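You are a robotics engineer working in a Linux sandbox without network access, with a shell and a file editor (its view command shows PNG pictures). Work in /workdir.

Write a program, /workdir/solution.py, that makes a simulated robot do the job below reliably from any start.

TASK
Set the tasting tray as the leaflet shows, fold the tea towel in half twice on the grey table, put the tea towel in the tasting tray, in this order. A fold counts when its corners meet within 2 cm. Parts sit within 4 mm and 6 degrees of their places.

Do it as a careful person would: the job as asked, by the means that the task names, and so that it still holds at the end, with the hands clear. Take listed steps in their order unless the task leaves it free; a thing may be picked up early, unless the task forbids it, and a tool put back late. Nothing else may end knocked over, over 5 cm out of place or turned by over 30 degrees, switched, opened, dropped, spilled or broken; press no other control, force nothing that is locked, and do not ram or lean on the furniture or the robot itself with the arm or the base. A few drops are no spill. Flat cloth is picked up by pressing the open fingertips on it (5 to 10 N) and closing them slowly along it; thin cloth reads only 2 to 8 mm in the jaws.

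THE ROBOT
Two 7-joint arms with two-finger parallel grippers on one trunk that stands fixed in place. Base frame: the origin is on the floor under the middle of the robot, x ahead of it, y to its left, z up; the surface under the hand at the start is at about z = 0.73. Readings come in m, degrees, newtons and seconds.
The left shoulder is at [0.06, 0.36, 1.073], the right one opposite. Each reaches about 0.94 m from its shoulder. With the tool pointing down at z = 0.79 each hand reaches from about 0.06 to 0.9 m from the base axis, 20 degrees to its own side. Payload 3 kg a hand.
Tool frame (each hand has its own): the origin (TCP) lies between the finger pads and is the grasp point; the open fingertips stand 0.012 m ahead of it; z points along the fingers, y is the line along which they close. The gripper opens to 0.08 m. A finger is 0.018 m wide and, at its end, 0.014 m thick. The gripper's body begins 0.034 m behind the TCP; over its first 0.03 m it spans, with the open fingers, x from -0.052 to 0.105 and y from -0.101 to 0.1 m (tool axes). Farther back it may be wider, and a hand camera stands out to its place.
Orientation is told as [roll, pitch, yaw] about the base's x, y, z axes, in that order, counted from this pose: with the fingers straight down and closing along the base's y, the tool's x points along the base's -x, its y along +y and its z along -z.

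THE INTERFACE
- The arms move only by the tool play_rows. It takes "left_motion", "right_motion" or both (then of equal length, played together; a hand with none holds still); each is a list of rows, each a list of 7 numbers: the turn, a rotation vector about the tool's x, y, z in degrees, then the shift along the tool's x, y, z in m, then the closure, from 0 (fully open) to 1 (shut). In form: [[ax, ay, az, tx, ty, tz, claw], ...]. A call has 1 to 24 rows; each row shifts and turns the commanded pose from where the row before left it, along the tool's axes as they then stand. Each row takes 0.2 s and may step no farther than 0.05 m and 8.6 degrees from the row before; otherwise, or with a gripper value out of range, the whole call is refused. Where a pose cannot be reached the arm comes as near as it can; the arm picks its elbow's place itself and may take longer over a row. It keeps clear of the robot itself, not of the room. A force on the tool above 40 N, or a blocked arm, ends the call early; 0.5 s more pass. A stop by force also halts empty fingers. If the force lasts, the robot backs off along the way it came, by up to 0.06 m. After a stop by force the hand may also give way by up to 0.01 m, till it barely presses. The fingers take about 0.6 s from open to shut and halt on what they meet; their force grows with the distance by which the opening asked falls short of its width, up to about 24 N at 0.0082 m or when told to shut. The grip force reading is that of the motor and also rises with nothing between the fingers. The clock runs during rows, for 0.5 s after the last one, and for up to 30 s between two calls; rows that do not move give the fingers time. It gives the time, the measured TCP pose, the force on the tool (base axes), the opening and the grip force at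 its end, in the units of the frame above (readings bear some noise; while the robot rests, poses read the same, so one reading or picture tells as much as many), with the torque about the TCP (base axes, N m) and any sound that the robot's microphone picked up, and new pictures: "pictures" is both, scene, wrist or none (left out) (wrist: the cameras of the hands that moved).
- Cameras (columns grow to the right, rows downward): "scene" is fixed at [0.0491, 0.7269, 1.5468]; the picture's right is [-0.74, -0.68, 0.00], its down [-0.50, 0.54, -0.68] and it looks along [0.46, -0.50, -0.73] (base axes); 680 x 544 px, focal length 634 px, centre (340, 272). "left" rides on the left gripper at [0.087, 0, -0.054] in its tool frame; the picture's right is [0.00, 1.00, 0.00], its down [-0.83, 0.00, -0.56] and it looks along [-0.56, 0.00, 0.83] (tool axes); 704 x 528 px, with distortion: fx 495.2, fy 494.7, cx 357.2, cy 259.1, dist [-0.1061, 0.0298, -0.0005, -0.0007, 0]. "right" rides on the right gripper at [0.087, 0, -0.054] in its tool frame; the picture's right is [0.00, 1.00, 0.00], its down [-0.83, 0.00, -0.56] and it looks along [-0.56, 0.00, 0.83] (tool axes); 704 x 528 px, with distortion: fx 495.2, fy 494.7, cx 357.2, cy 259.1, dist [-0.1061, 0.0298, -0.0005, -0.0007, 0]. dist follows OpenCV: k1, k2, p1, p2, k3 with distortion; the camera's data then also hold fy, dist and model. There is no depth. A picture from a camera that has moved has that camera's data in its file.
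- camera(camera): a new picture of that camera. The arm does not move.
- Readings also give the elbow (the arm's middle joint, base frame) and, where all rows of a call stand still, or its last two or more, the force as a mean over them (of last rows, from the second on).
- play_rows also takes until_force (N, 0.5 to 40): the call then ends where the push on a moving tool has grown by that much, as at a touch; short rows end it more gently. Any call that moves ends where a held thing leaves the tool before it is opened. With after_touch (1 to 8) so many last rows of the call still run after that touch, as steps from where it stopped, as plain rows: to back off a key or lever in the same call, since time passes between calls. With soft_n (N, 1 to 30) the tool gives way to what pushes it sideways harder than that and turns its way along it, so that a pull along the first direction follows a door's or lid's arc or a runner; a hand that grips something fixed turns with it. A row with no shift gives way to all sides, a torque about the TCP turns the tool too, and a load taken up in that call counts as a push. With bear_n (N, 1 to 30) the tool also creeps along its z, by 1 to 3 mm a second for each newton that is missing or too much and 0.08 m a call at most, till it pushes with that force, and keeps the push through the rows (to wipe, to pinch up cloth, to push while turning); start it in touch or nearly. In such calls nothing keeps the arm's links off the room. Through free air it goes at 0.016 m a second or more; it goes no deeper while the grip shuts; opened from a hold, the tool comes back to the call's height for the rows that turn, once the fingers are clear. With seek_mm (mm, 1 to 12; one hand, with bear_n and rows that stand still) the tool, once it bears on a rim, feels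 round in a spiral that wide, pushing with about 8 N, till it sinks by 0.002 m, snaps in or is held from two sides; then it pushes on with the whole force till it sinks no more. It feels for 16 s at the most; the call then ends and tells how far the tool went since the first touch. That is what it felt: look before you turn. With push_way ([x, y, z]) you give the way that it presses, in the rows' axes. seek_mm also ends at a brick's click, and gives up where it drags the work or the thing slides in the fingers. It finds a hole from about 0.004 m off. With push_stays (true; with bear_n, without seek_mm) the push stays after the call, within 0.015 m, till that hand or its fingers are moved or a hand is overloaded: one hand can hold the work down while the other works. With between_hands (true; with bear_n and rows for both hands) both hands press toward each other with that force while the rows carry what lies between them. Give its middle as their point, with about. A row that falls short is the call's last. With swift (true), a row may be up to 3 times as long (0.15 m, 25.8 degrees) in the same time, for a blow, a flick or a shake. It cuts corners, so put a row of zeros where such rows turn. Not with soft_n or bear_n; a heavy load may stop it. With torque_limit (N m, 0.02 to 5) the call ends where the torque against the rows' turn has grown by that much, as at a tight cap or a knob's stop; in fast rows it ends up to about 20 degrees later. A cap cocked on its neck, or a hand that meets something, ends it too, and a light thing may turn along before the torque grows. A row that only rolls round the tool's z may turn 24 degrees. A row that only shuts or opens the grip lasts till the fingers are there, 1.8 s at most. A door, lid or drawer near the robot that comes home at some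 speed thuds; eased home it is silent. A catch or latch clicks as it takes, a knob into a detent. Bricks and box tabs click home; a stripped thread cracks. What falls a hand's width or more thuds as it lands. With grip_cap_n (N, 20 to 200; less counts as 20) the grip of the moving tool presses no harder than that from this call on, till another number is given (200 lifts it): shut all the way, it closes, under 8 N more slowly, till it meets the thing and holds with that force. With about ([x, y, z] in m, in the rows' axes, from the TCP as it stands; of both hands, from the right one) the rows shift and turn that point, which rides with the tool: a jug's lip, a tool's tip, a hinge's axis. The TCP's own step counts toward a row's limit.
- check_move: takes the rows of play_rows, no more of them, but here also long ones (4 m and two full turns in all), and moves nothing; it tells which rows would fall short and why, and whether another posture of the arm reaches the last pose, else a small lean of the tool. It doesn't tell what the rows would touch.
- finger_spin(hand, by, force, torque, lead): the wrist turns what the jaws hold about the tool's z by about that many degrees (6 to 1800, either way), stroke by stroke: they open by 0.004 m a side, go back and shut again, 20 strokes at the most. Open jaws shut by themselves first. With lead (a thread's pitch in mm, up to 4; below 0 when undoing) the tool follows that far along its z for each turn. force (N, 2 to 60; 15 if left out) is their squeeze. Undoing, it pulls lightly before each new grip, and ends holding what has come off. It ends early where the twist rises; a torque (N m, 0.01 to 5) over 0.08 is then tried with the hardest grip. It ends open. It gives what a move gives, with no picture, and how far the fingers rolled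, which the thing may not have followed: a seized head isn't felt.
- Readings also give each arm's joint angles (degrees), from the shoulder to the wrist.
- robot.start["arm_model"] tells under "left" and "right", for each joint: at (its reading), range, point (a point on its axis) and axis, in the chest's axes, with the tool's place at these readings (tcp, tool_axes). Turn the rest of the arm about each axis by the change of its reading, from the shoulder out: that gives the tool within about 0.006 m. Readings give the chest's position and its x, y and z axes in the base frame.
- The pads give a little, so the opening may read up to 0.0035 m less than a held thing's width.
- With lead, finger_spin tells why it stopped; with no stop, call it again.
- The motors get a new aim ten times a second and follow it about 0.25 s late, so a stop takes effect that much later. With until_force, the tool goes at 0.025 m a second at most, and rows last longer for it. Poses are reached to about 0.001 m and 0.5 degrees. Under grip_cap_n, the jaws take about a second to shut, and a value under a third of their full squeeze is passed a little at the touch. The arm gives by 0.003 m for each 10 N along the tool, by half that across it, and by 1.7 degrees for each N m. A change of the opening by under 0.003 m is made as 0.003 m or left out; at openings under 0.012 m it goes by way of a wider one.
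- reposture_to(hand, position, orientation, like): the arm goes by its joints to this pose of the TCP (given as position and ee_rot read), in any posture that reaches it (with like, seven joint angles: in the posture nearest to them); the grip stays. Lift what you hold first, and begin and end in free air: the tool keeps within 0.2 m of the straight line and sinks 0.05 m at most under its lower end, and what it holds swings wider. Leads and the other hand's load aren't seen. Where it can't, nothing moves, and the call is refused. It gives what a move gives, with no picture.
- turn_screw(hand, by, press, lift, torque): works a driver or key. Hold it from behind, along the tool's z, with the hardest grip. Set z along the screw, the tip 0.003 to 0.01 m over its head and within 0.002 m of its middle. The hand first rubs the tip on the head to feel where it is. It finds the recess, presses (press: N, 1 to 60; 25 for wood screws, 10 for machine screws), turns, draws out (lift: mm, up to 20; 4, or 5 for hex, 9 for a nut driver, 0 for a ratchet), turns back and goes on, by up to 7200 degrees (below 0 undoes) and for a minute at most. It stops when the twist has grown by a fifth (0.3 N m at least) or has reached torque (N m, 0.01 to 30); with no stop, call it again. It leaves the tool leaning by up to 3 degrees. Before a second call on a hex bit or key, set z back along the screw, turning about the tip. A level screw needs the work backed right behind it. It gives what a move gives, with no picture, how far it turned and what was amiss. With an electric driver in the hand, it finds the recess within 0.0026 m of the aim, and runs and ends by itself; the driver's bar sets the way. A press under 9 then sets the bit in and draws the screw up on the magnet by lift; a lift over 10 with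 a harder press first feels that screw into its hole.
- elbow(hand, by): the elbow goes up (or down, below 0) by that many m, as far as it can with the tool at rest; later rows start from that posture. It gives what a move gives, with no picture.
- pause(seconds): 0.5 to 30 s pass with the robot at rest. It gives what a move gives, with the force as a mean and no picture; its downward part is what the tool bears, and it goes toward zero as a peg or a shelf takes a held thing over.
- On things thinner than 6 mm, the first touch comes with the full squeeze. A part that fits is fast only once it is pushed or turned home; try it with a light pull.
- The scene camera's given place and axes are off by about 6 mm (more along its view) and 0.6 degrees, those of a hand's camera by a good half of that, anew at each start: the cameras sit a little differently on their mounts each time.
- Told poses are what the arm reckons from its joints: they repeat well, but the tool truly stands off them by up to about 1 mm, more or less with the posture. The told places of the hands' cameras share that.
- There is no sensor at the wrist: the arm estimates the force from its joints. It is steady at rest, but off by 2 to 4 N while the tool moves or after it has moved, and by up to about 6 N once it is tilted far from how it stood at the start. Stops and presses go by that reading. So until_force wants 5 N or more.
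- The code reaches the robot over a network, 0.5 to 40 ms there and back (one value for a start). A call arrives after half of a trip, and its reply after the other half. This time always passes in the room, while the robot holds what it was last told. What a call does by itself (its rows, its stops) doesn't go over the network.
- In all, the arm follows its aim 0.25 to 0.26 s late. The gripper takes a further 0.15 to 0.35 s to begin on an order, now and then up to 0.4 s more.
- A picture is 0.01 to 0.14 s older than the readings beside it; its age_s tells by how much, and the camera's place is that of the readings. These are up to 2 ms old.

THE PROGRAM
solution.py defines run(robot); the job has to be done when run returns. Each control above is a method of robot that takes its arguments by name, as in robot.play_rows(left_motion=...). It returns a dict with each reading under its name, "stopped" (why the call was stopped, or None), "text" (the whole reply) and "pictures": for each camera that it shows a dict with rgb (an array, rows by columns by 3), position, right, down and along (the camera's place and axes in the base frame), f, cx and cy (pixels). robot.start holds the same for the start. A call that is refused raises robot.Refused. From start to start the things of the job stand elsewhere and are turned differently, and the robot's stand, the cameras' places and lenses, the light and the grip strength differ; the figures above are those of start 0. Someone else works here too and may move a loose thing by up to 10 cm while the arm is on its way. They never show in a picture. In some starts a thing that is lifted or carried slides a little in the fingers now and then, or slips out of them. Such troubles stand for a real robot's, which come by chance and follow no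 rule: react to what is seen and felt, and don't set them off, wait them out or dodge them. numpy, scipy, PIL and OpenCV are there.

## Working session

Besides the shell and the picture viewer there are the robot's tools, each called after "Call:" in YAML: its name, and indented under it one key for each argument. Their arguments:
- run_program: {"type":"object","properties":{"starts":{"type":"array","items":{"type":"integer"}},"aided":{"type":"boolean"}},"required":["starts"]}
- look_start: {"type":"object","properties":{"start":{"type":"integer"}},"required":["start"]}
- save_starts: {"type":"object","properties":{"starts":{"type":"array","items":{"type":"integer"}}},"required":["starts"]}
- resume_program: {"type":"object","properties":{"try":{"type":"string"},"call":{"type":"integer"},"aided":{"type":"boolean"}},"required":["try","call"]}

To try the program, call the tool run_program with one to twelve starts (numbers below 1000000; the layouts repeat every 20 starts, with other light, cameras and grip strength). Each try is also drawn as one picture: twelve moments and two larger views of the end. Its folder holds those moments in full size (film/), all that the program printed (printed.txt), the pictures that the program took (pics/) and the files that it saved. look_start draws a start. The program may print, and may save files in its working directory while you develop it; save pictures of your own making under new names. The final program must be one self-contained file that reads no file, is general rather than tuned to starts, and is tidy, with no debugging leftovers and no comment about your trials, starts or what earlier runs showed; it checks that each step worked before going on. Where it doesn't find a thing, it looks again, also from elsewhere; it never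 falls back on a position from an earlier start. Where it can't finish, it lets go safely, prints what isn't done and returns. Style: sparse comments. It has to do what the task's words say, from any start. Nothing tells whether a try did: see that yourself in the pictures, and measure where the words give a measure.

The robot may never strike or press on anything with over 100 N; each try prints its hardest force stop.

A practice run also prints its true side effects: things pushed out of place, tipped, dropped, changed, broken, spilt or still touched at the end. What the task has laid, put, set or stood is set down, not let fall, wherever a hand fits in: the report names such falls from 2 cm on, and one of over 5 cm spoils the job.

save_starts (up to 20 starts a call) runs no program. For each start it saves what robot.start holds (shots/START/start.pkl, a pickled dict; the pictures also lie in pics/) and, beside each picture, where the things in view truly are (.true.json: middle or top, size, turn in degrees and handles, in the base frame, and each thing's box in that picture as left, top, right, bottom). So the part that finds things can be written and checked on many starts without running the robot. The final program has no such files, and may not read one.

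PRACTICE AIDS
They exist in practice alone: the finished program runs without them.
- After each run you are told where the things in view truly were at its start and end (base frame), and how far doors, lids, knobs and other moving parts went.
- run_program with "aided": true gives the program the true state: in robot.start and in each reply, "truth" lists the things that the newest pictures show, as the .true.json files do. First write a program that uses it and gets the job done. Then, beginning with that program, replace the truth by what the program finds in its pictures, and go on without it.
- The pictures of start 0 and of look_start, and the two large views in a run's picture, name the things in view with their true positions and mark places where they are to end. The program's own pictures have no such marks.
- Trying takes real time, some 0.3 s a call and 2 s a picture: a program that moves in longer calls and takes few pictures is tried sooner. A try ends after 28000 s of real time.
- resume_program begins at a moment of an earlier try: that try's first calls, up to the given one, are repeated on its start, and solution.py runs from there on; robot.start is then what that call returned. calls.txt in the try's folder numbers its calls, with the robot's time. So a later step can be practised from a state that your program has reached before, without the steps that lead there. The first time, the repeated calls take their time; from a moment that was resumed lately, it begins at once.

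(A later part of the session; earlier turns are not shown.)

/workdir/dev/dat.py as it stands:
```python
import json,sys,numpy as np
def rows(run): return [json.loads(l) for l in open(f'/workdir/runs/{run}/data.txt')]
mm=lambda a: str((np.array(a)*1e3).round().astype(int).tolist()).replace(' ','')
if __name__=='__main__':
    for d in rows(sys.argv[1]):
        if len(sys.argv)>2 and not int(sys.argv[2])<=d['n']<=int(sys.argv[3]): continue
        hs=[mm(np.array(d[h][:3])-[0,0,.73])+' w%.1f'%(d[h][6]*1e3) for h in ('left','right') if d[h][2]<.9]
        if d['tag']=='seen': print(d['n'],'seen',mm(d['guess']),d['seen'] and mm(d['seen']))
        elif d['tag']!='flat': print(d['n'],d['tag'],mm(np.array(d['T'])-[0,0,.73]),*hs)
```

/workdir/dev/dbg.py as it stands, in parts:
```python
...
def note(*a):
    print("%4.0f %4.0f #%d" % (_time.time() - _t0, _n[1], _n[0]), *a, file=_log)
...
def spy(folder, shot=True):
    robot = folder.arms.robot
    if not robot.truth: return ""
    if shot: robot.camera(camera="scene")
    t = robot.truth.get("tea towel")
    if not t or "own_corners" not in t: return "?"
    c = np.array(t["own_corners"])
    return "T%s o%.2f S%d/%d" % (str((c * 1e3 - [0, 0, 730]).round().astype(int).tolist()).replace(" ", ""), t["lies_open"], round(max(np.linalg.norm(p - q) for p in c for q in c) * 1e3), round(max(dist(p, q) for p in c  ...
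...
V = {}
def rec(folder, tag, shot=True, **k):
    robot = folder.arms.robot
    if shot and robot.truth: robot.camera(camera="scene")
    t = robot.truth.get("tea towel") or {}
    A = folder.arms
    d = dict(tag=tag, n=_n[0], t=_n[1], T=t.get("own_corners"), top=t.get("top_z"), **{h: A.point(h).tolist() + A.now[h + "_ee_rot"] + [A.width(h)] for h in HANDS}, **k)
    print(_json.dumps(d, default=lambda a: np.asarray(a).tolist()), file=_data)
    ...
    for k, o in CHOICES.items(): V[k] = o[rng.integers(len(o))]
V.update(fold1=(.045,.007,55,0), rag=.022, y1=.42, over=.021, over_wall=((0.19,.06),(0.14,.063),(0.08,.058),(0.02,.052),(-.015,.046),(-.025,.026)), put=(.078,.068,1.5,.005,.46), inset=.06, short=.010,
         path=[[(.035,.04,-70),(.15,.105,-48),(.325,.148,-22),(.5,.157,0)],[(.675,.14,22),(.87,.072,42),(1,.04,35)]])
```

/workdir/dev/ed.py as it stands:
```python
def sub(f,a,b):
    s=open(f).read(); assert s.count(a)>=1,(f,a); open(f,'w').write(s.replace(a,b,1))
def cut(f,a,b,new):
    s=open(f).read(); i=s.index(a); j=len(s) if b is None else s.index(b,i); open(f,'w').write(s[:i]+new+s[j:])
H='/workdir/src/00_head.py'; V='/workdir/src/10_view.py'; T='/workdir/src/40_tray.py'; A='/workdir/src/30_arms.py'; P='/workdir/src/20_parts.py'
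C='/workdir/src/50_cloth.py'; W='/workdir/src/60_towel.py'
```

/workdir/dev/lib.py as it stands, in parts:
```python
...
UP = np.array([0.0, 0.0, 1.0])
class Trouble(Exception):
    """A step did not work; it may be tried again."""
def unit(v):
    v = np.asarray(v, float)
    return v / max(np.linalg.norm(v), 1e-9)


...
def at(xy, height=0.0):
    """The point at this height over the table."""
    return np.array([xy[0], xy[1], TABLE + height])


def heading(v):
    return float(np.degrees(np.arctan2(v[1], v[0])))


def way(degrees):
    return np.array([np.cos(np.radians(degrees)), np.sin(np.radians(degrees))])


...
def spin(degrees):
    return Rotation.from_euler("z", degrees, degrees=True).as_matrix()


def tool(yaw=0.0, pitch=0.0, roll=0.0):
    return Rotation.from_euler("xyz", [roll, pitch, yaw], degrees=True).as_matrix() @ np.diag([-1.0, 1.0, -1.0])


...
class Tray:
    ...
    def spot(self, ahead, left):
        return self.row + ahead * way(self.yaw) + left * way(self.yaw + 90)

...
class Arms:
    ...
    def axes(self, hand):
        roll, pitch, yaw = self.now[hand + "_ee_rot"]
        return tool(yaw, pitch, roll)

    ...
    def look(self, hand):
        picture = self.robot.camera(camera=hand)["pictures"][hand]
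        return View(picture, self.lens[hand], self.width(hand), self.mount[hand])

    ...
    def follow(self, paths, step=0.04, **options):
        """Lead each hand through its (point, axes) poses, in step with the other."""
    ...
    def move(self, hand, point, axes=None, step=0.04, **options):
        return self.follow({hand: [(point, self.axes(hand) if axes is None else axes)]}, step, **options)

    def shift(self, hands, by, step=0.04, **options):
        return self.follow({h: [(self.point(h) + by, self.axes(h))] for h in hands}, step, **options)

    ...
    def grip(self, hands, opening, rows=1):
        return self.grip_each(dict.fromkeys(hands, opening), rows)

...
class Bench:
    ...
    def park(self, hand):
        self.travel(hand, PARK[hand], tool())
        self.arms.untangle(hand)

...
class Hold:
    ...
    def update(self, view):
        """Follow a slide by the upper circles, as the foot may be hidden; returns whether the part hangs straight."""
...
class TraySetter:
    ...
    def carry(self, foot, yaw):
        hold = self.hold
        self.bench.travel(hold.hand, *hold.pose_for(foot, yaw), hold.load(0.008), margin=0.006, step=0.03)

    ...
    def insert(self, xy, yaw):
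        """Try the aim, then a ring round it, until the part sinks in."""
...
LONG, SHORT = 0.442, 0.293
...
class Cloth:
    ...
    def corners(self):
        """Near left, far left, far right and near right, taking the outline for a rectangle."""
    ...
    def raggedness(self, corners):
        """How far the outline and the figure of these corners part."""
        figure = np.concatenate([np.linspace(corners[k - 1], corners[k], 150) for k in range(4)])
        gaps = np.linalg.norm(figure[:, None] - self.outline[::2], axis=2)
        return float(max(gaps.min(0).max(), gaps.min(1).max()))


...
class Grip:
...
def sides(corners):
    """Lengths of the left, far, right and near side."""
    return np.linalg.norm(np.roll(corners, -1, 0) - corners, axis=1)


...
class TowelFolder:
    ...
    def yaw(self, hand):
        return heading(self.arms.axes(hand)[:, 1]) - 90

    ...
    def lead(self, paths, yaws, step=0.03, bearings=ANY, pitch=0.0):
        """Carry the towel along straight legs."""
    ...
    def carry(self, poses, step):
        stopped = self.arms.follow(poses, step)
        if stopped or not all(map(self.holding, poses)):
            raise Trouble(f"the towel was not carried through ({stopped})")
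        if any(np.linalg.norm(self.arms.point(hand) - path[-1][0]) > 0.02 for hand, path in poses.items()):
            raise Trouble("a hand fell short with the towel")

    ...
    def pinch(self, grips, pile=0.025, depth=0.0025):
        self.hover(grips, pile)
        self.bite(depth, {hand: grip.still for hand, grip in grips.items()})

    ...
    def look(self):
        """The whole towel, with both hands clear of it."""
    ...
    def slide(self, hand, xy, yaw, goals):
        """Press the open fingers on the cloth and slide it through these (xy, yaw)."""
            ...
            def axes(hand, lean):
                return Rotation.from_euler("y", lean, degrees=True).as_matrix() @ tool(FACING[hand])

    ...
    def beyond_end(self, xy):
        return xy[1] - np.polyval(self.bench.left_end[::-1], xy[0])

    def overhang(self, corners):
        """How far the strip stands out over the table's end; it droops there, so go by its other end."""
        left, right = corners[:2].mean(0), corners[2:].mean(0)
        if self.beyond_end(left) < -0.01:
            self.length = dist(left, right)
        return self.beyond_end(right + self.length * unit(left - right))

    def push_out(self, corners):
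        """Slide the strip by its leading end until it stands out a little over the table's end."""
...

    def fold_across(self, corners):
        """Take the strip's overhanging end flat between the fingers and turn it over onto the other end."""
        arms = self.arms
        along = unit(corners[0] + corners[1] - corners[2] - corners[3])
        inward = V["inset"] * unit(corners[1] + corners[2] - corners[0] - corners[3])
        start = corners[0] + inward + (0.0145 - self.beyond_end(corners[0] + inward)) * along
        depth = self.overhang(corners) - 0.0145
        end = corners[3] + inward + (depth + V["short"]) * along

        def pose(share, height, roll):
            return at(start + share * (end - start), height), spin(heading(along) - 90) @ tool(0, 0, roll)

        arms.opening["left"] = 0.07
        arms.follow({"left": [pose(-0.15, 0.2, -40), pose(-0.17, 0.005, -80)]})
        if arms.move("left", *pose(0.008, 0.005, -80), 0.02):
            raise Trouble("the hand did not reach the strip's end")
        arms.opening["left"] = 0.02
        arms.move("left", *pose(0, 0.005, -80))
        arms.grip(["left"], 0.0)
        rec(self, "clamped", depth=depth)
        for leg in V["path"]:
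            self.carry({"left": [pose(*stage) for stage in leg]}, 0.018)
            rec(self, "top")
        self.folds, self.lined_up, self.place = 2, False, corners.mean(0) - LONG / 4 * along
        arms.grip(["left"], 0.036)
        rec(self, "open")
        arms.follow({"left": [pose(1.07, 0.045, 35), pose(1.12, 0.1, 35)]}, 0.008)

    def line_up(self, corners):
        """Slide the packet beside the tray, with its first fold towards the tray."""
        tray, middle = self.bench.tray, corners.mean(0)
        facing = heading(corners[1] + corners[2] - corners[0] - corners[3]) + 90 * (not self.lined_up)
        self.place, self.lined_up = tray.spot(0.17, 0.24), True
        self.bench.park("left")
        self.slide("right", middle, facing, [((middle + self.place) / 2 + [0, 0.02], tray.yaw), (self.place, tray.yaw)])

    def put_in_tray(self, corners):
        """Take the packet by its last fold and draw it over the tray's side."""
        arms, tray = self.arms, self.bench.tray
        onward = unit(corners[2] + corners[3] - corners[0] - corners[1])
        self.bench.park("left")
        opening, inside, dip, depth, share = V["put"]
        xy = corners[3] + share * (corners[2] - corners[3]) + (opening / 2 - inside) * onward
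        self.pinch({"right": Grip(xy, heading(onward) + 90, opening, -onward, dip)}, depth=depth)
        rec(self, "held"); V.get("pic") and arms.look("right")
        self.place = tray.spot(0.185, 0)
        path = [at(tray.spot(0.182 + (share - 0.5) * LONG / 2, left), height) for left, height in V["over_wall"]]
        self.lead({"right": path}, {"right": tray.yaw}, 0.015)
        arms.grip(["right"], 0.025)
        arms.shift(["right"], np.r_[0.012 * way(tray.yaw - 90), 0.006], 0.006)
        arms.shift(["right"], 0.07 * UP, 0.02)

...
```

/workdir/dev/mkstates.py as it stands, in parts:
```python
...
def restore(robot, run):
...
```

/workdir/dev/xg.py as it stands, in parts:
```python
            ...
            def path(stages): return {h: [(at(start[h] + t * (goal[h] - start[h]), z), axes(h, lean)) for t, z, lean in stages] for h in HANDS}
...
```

View /workdir/view/a.png

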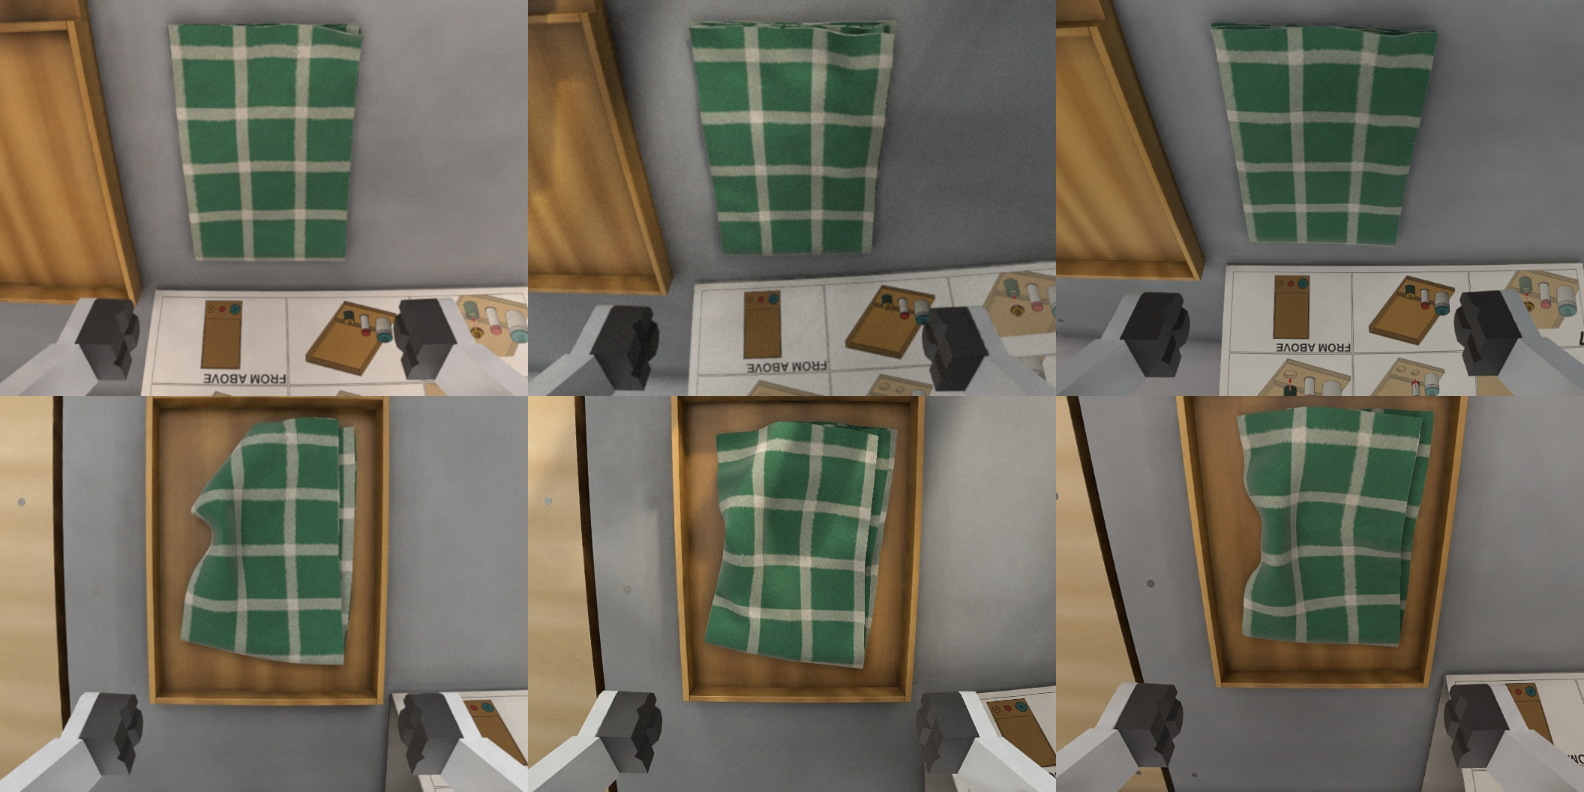

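```bash
cd /workdir
cat > /tmp/e.py <<'E'
import sys; sys.path.insert(0,'dev')
from ed import *
cut(W,'    def fold_across(self, corners):','    def line_up','''    def clamp(self, corners, inset):
        """Take the overhanging edge flat between the fingers, this far from its near end.

        Returns the hand's pose for any (way towards the right, height, roll)."""
        arms = self.arms
        along = unit(corners[0] + corners[1] - corners[2] - corners[3])
        edge = corners[0] + inset * unit(corners[1] + corners[2] - corners[0] - corners[3])
        start = edge + (0.0145 - self.beyond_end(edge)) * along

        def pose(run, height, roll):
            return at(start - run * along, height), spin(heading(along) - 90) @ tool(0, 0, roll)

        arms.opening["left"] = 0.07
        arms.follow({"left": [pose(-0.06, 0.2, -40), pose(-0.07, 0.005, -80)]})
        if arms.move("left", *pose(0.0035, 0.005, -80), 0.02):
            raise Trouble("the hand did not reach the table's end")
        arms.opening["left"] = 0.02
        arms.move("left", *pose(0, 0.005, -80))
        arms.grip(["left"], 0.0)
        rec(self, "clamped")
        return pose

    def fold_across(self, corners):
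        """Turn the strip's overhanging end over onto its other end."""
        arms = self.arms
        run = self.length - 2 * (self.overhang(corners) - 0.0145) - V["short"]
        pose = self.clamp(corners, V["inset"])
        for leg in V["path"]:
            self.carry({"left": [pose(share * run, height, roll) for share, height, roll in leg]}, 0.018)
        self.folds, self.lined_up, self.place = 2, False, (corners[:2].mean(0) + 3 * corners[2:].mean(0)) / 4
        arms.grip(["left"], 0.036)
        arms.follow({"left": [pose(run + 0.03, 0.045, 35), pose(run + 0.05, 0.1, 35)]}, 0.008)

    def bend(self, corners, inset, rolls):
        """Bend the overhanging edge about the table's edge."""
        arms = self.arms
        pose = self.clamp(corners, inset)

        def about_tips(roll, rise=0.0):
            return pose(0.012 * (1 + np.sin(np.radians(roll))), 0.004 + rise + 0.012 * np.cos(np.radians(roll)), roll)

        for goal in rolls:
            now = np.degrees(np.arcsin(np.clip(arms.axes("left")[2, 1], -1, 1)))
            self.carry({"left": [about_tips(roll) for roll in np.linspace(now, goal, 5)[1:]]}, 0.01)
            rec(self, "bent")
        arms.move("left", *about_tips(rolls[-1], 0.003))
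        arms.grip(["left"], 0.02)
        arms.move("left", *about_tips(rolls[-1], 0.07), 0.015)

    def shove(self, hand, corners, place, turn, yaw):
        """Slide the packet to this place, turned by so much; the hand ends at this yaw."""
        middle, self.place = corners.mean(0), place
        self.slide(hand, middle, yaw - turn, [((middle + place) / 2, yaw), (place, yaw)])

''')
sub(W,'''    def put_in_tray(self, corners):''','''    def take_lip(self, corners):
        arms, tray = self.arms, self.bench.tray
        onward = unit(corners[2] + corners[3] - corners[0] - corners[1])
        self.bench.park("left")
        opening, inside, share, depth = V["lip"]
        xy = corners[3] + share * (corners[2] - corners[3]) + (opening / 2 - inside) * onward
        self.pinch({"right": Grip(xy, heading(onward) + 90, opening, -onward)}, depth=depth)
        rec(self, "held"); V.get("pic") and arms.look("right")
        self.place = tray.spot(0.185, 0)
        for left, height in V["over_wall2"]:
            self.lead({"right": [at(tray.spot(0.182 + (share - 0.5) * LONG / 2, left), height)]}, {"right": tray.yaw}, 0.015)
            rec(self, "way")
        arms.grip(["right"], 0.02)
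        arms.shift(["right"], np.r_[0.008 * way(tray.yaw - 90), 0.006], 0.006)
        arms.shift(["right"], 0.07 * UP, 0.02)

    def put_in_tray(self, corners):''')
sub('dev/dbg.py',"over=.021,","over=.021, lip=(.04,.016,.46,.001), over_wall2=((0.16,.06),(0.10,.063),(0.04,.058),(-.02,.055),(-.055,.048),(-.062,.027)),")
E
python3 /tmp/e.py; cat > dev/xl.py <<'E'

def run(robot):
    b = restore(robot, RUN)
    f = TowelFolder(b); A = b.arms; V.update(VV)
    b.left_end = (b.tray.row[1] + .855, 0.0)
    f.folds, f.place = 2, np.array(PLACE)
    def see():
        c = f.look(); k = c.corners()
        note("LOOK", "area %.4f" % c.area, (sides(k) * 1e3).round(), "rag %.0f" % (c.raggedness(k) * 1e3), spy(f, False), (k * 1e3).round().tolist())
        rec(f, "look", False, corners=k)
        return k
    def skew(k): return heading(k[0] + k[1] - k[2] - k[3]) - 90
    def to_end(turn, yaw):
        k = see()
        f.shove("left", k, np.array([f.near + .17, b.left_end[0] - .15]), turn - skew(k), yaw)
        k = see(); f.push_out(k); k = see()
        note("overhang", f.overhang(k))
        return k
    def to_tray(turn):
        k = see()
        f.shove("left", k, np.array([f.near + .17, b.left_end[0] - .36]), (turn + 90) - skew(k), -90)
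        k = see(); f.lined_up = False; f.line_up(k)
    try:
        exec(DO)
    except Trouble as t:
        note("TROUBLE", t)
E
python3 dev/mkstates.py; ./rx dev/xl.py "RUN='138_start22'; VV=dict(pic=1); PLACE=(.495,.125); DO='k=to_end(90,0); f.bend(k,.12,[20]); to_tray(-180); f.take_lip(see()); see()'"
```

```text
(no output)
```

Call:
resume_program:
  try: "138_start22"
  call: 450
  aided: true

```text
start 22: the program ran to its end; ended at 745 s after 16 calls; force stops 6, the hardest at 40 N; side effects: tea towel on the floor; picture: runs/139_start22/film.png
truly, at the start (base frame, m): tasting cup middle [0.591, -0.124, 0.763], turned 106.0 degrees; infuser basket middle [0.585, -0.244, 0.757], turned -173.0 degrees; cup lid middle [0.668, -0.221, 0.743], turned -82.0 degrees; sand timer middle [0.457, -0.152, 0.772], turned -125.0 degrees; leaf caddy middle [0.452, -0.245, 0.753], turned 80.0 degrees; caddy lid middle [0.496, -0.057, 0.742], turned 42.0 degrees; tea towel middle [0.597, 0.173, 0.752], its own corners [[0.471, 0.181, 0.732], [0.557, 0.123, 0.731], [0.762, 0.204, 0.731], [0.654, 0.121, 0.766]], 19% lying open; grey table top [0.68, -0.085, 0.73], turned -90.0 degrees; tasting tray top [0.643, -0.415, 0.736], turned -90.0 degrees; tasting tray middle [0.595, -0.415, 0.744], turned -90.0 degrees; tasting tray leaflet middle [0.867, -0.07, 0.863], turned -86.0 degrees
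truly, at the end (base frame, m): tasting cup middle [0.458, -0.349, 0.769], turned 117.0 degrees; infuser basket middle [0.459, -0.348, 0.787], turned -132.0 degrees; cup lid middle [0.46, -0.348, 0.821], turned -83.0 degrees; sand timer middle [0.459, -0.423, 0.778], turned 155.0 degrees; leaf caddy middle [0.458, -0.487, 0.759], turned -9.0 degrees; caddy lid middle [0.457, -0.488, 0.787], turned 112.0 degrees; tea towel middle [0.498, 0.505, 0.022], its own corners [[0.43, 0.719, 0.016], [0.617, 0.562, 0.002], [0.585, 0.329, 0.001], [0.507, 0.561, 0.031]], 39% lying open; grey table top [0.68, -0.085, 0.73], turned -90.0 degrees; tasting tray top [0.643, -0.415, 0.736], turned -90.0 degrees; tasting tray leaflet middle [0.867, -0.07, 0.863], turned -86.0 degrees; tasting tray middle [0.595, -0.415, 0.744], turned -90.0 degrees
```

```bash
cd /workdir; cut -c1-220 runs/139_start22/log.txt; python3 dev/dat.py 139_start22; ./sh 139_start22 8 "t"
```

```text
 787  745 #16 TROUBLE the towel was not found
['503_left', '504_right', '506_left', '508_left', '511_right', '514_left', '517_left', '519_left']
```

View /workdir/view/a.png

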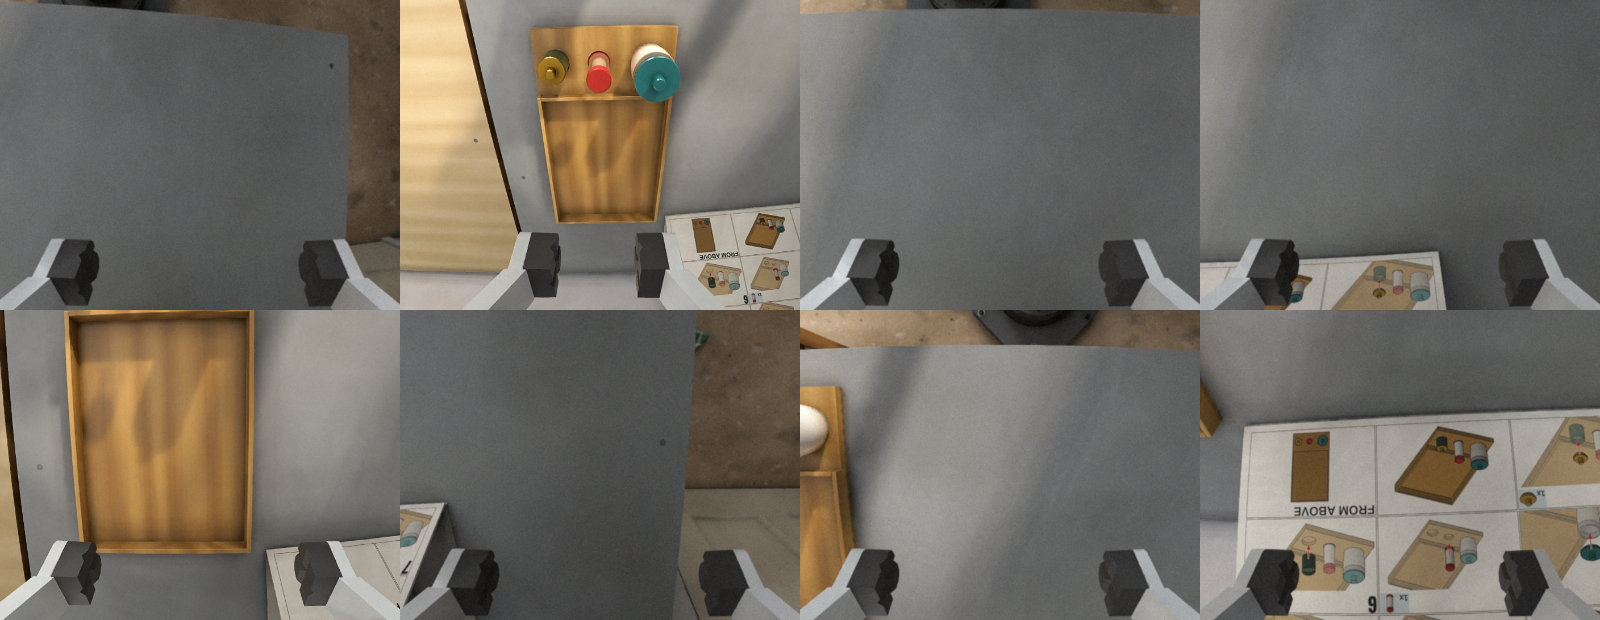

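```bash
cd /workdir; ls; wc -l src/*.py dev/*.py
```

```text
__pycache__
bak
dev
f2
f3
f4
lg
mk
pics
pt
rs
runs
rx
s3
s4
see
sh
shots
show
solution.py
src
start0
t2
v2
view
    75 src/00_head.py
   147 src/10_view.py
   272 src/20_parts.py
   298 src/30_arms.py
   360 src/40_tray.py
   141 src/50_cloth.py
   587 src/60_towel.py
    53 dev/core.py
     7 dev/crop.py
    13 dev/cz.py
     9 dev/dat.py
    56 dev/dbg.py
    17 dev/e1.py
    24 dev/e2.py
    26 dev/e3.py
    38 dev/e4.py
    42 dev/e5.py
    10 dev/e6.py
     6 dev/ed.py
    29 dev/k1.py
    29 dev/k2.py
  1880 dev/lib.py
    35 dev/load.py
     1 dev/m.py
    28 dev/mkstates.py
    14 dev/mont.py
    16 dev/ph1.py
    14 dev/pics.py
    15 dev/r1.py
    22 dev/r2.py
    19 dev/states.py
    17 dev/t1.py
    22 dev/t2.py
    22 dev/t3.py
    27 dev/t4.py
    19 dev/t5.py
    38 dev/t6.py
     9 dev/tl.py
    15 dev/top.py
    35 dev/vis0.py
    13 dev/x1.py
     7 dev/x2.py
    26 dev/xa.py
    54 dev/xc.py
    46 dev/xf.py
    60 dev/xg.py
    29 dev/xj.py
    26 dev/xl.py
    43 dev/xm.py
    31 dev/xn.py
    18 dev/xo.py
    11 dev/xp.py
    22 dev/xq.py
    27 dev/xr.py
    15 dev/xs.py
    18 dev/xt.py
    15 dev/xu.py
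    15 dev/xv.py
    28 dev/xw.py
    21 dev/zoom.py
  5012 total
```

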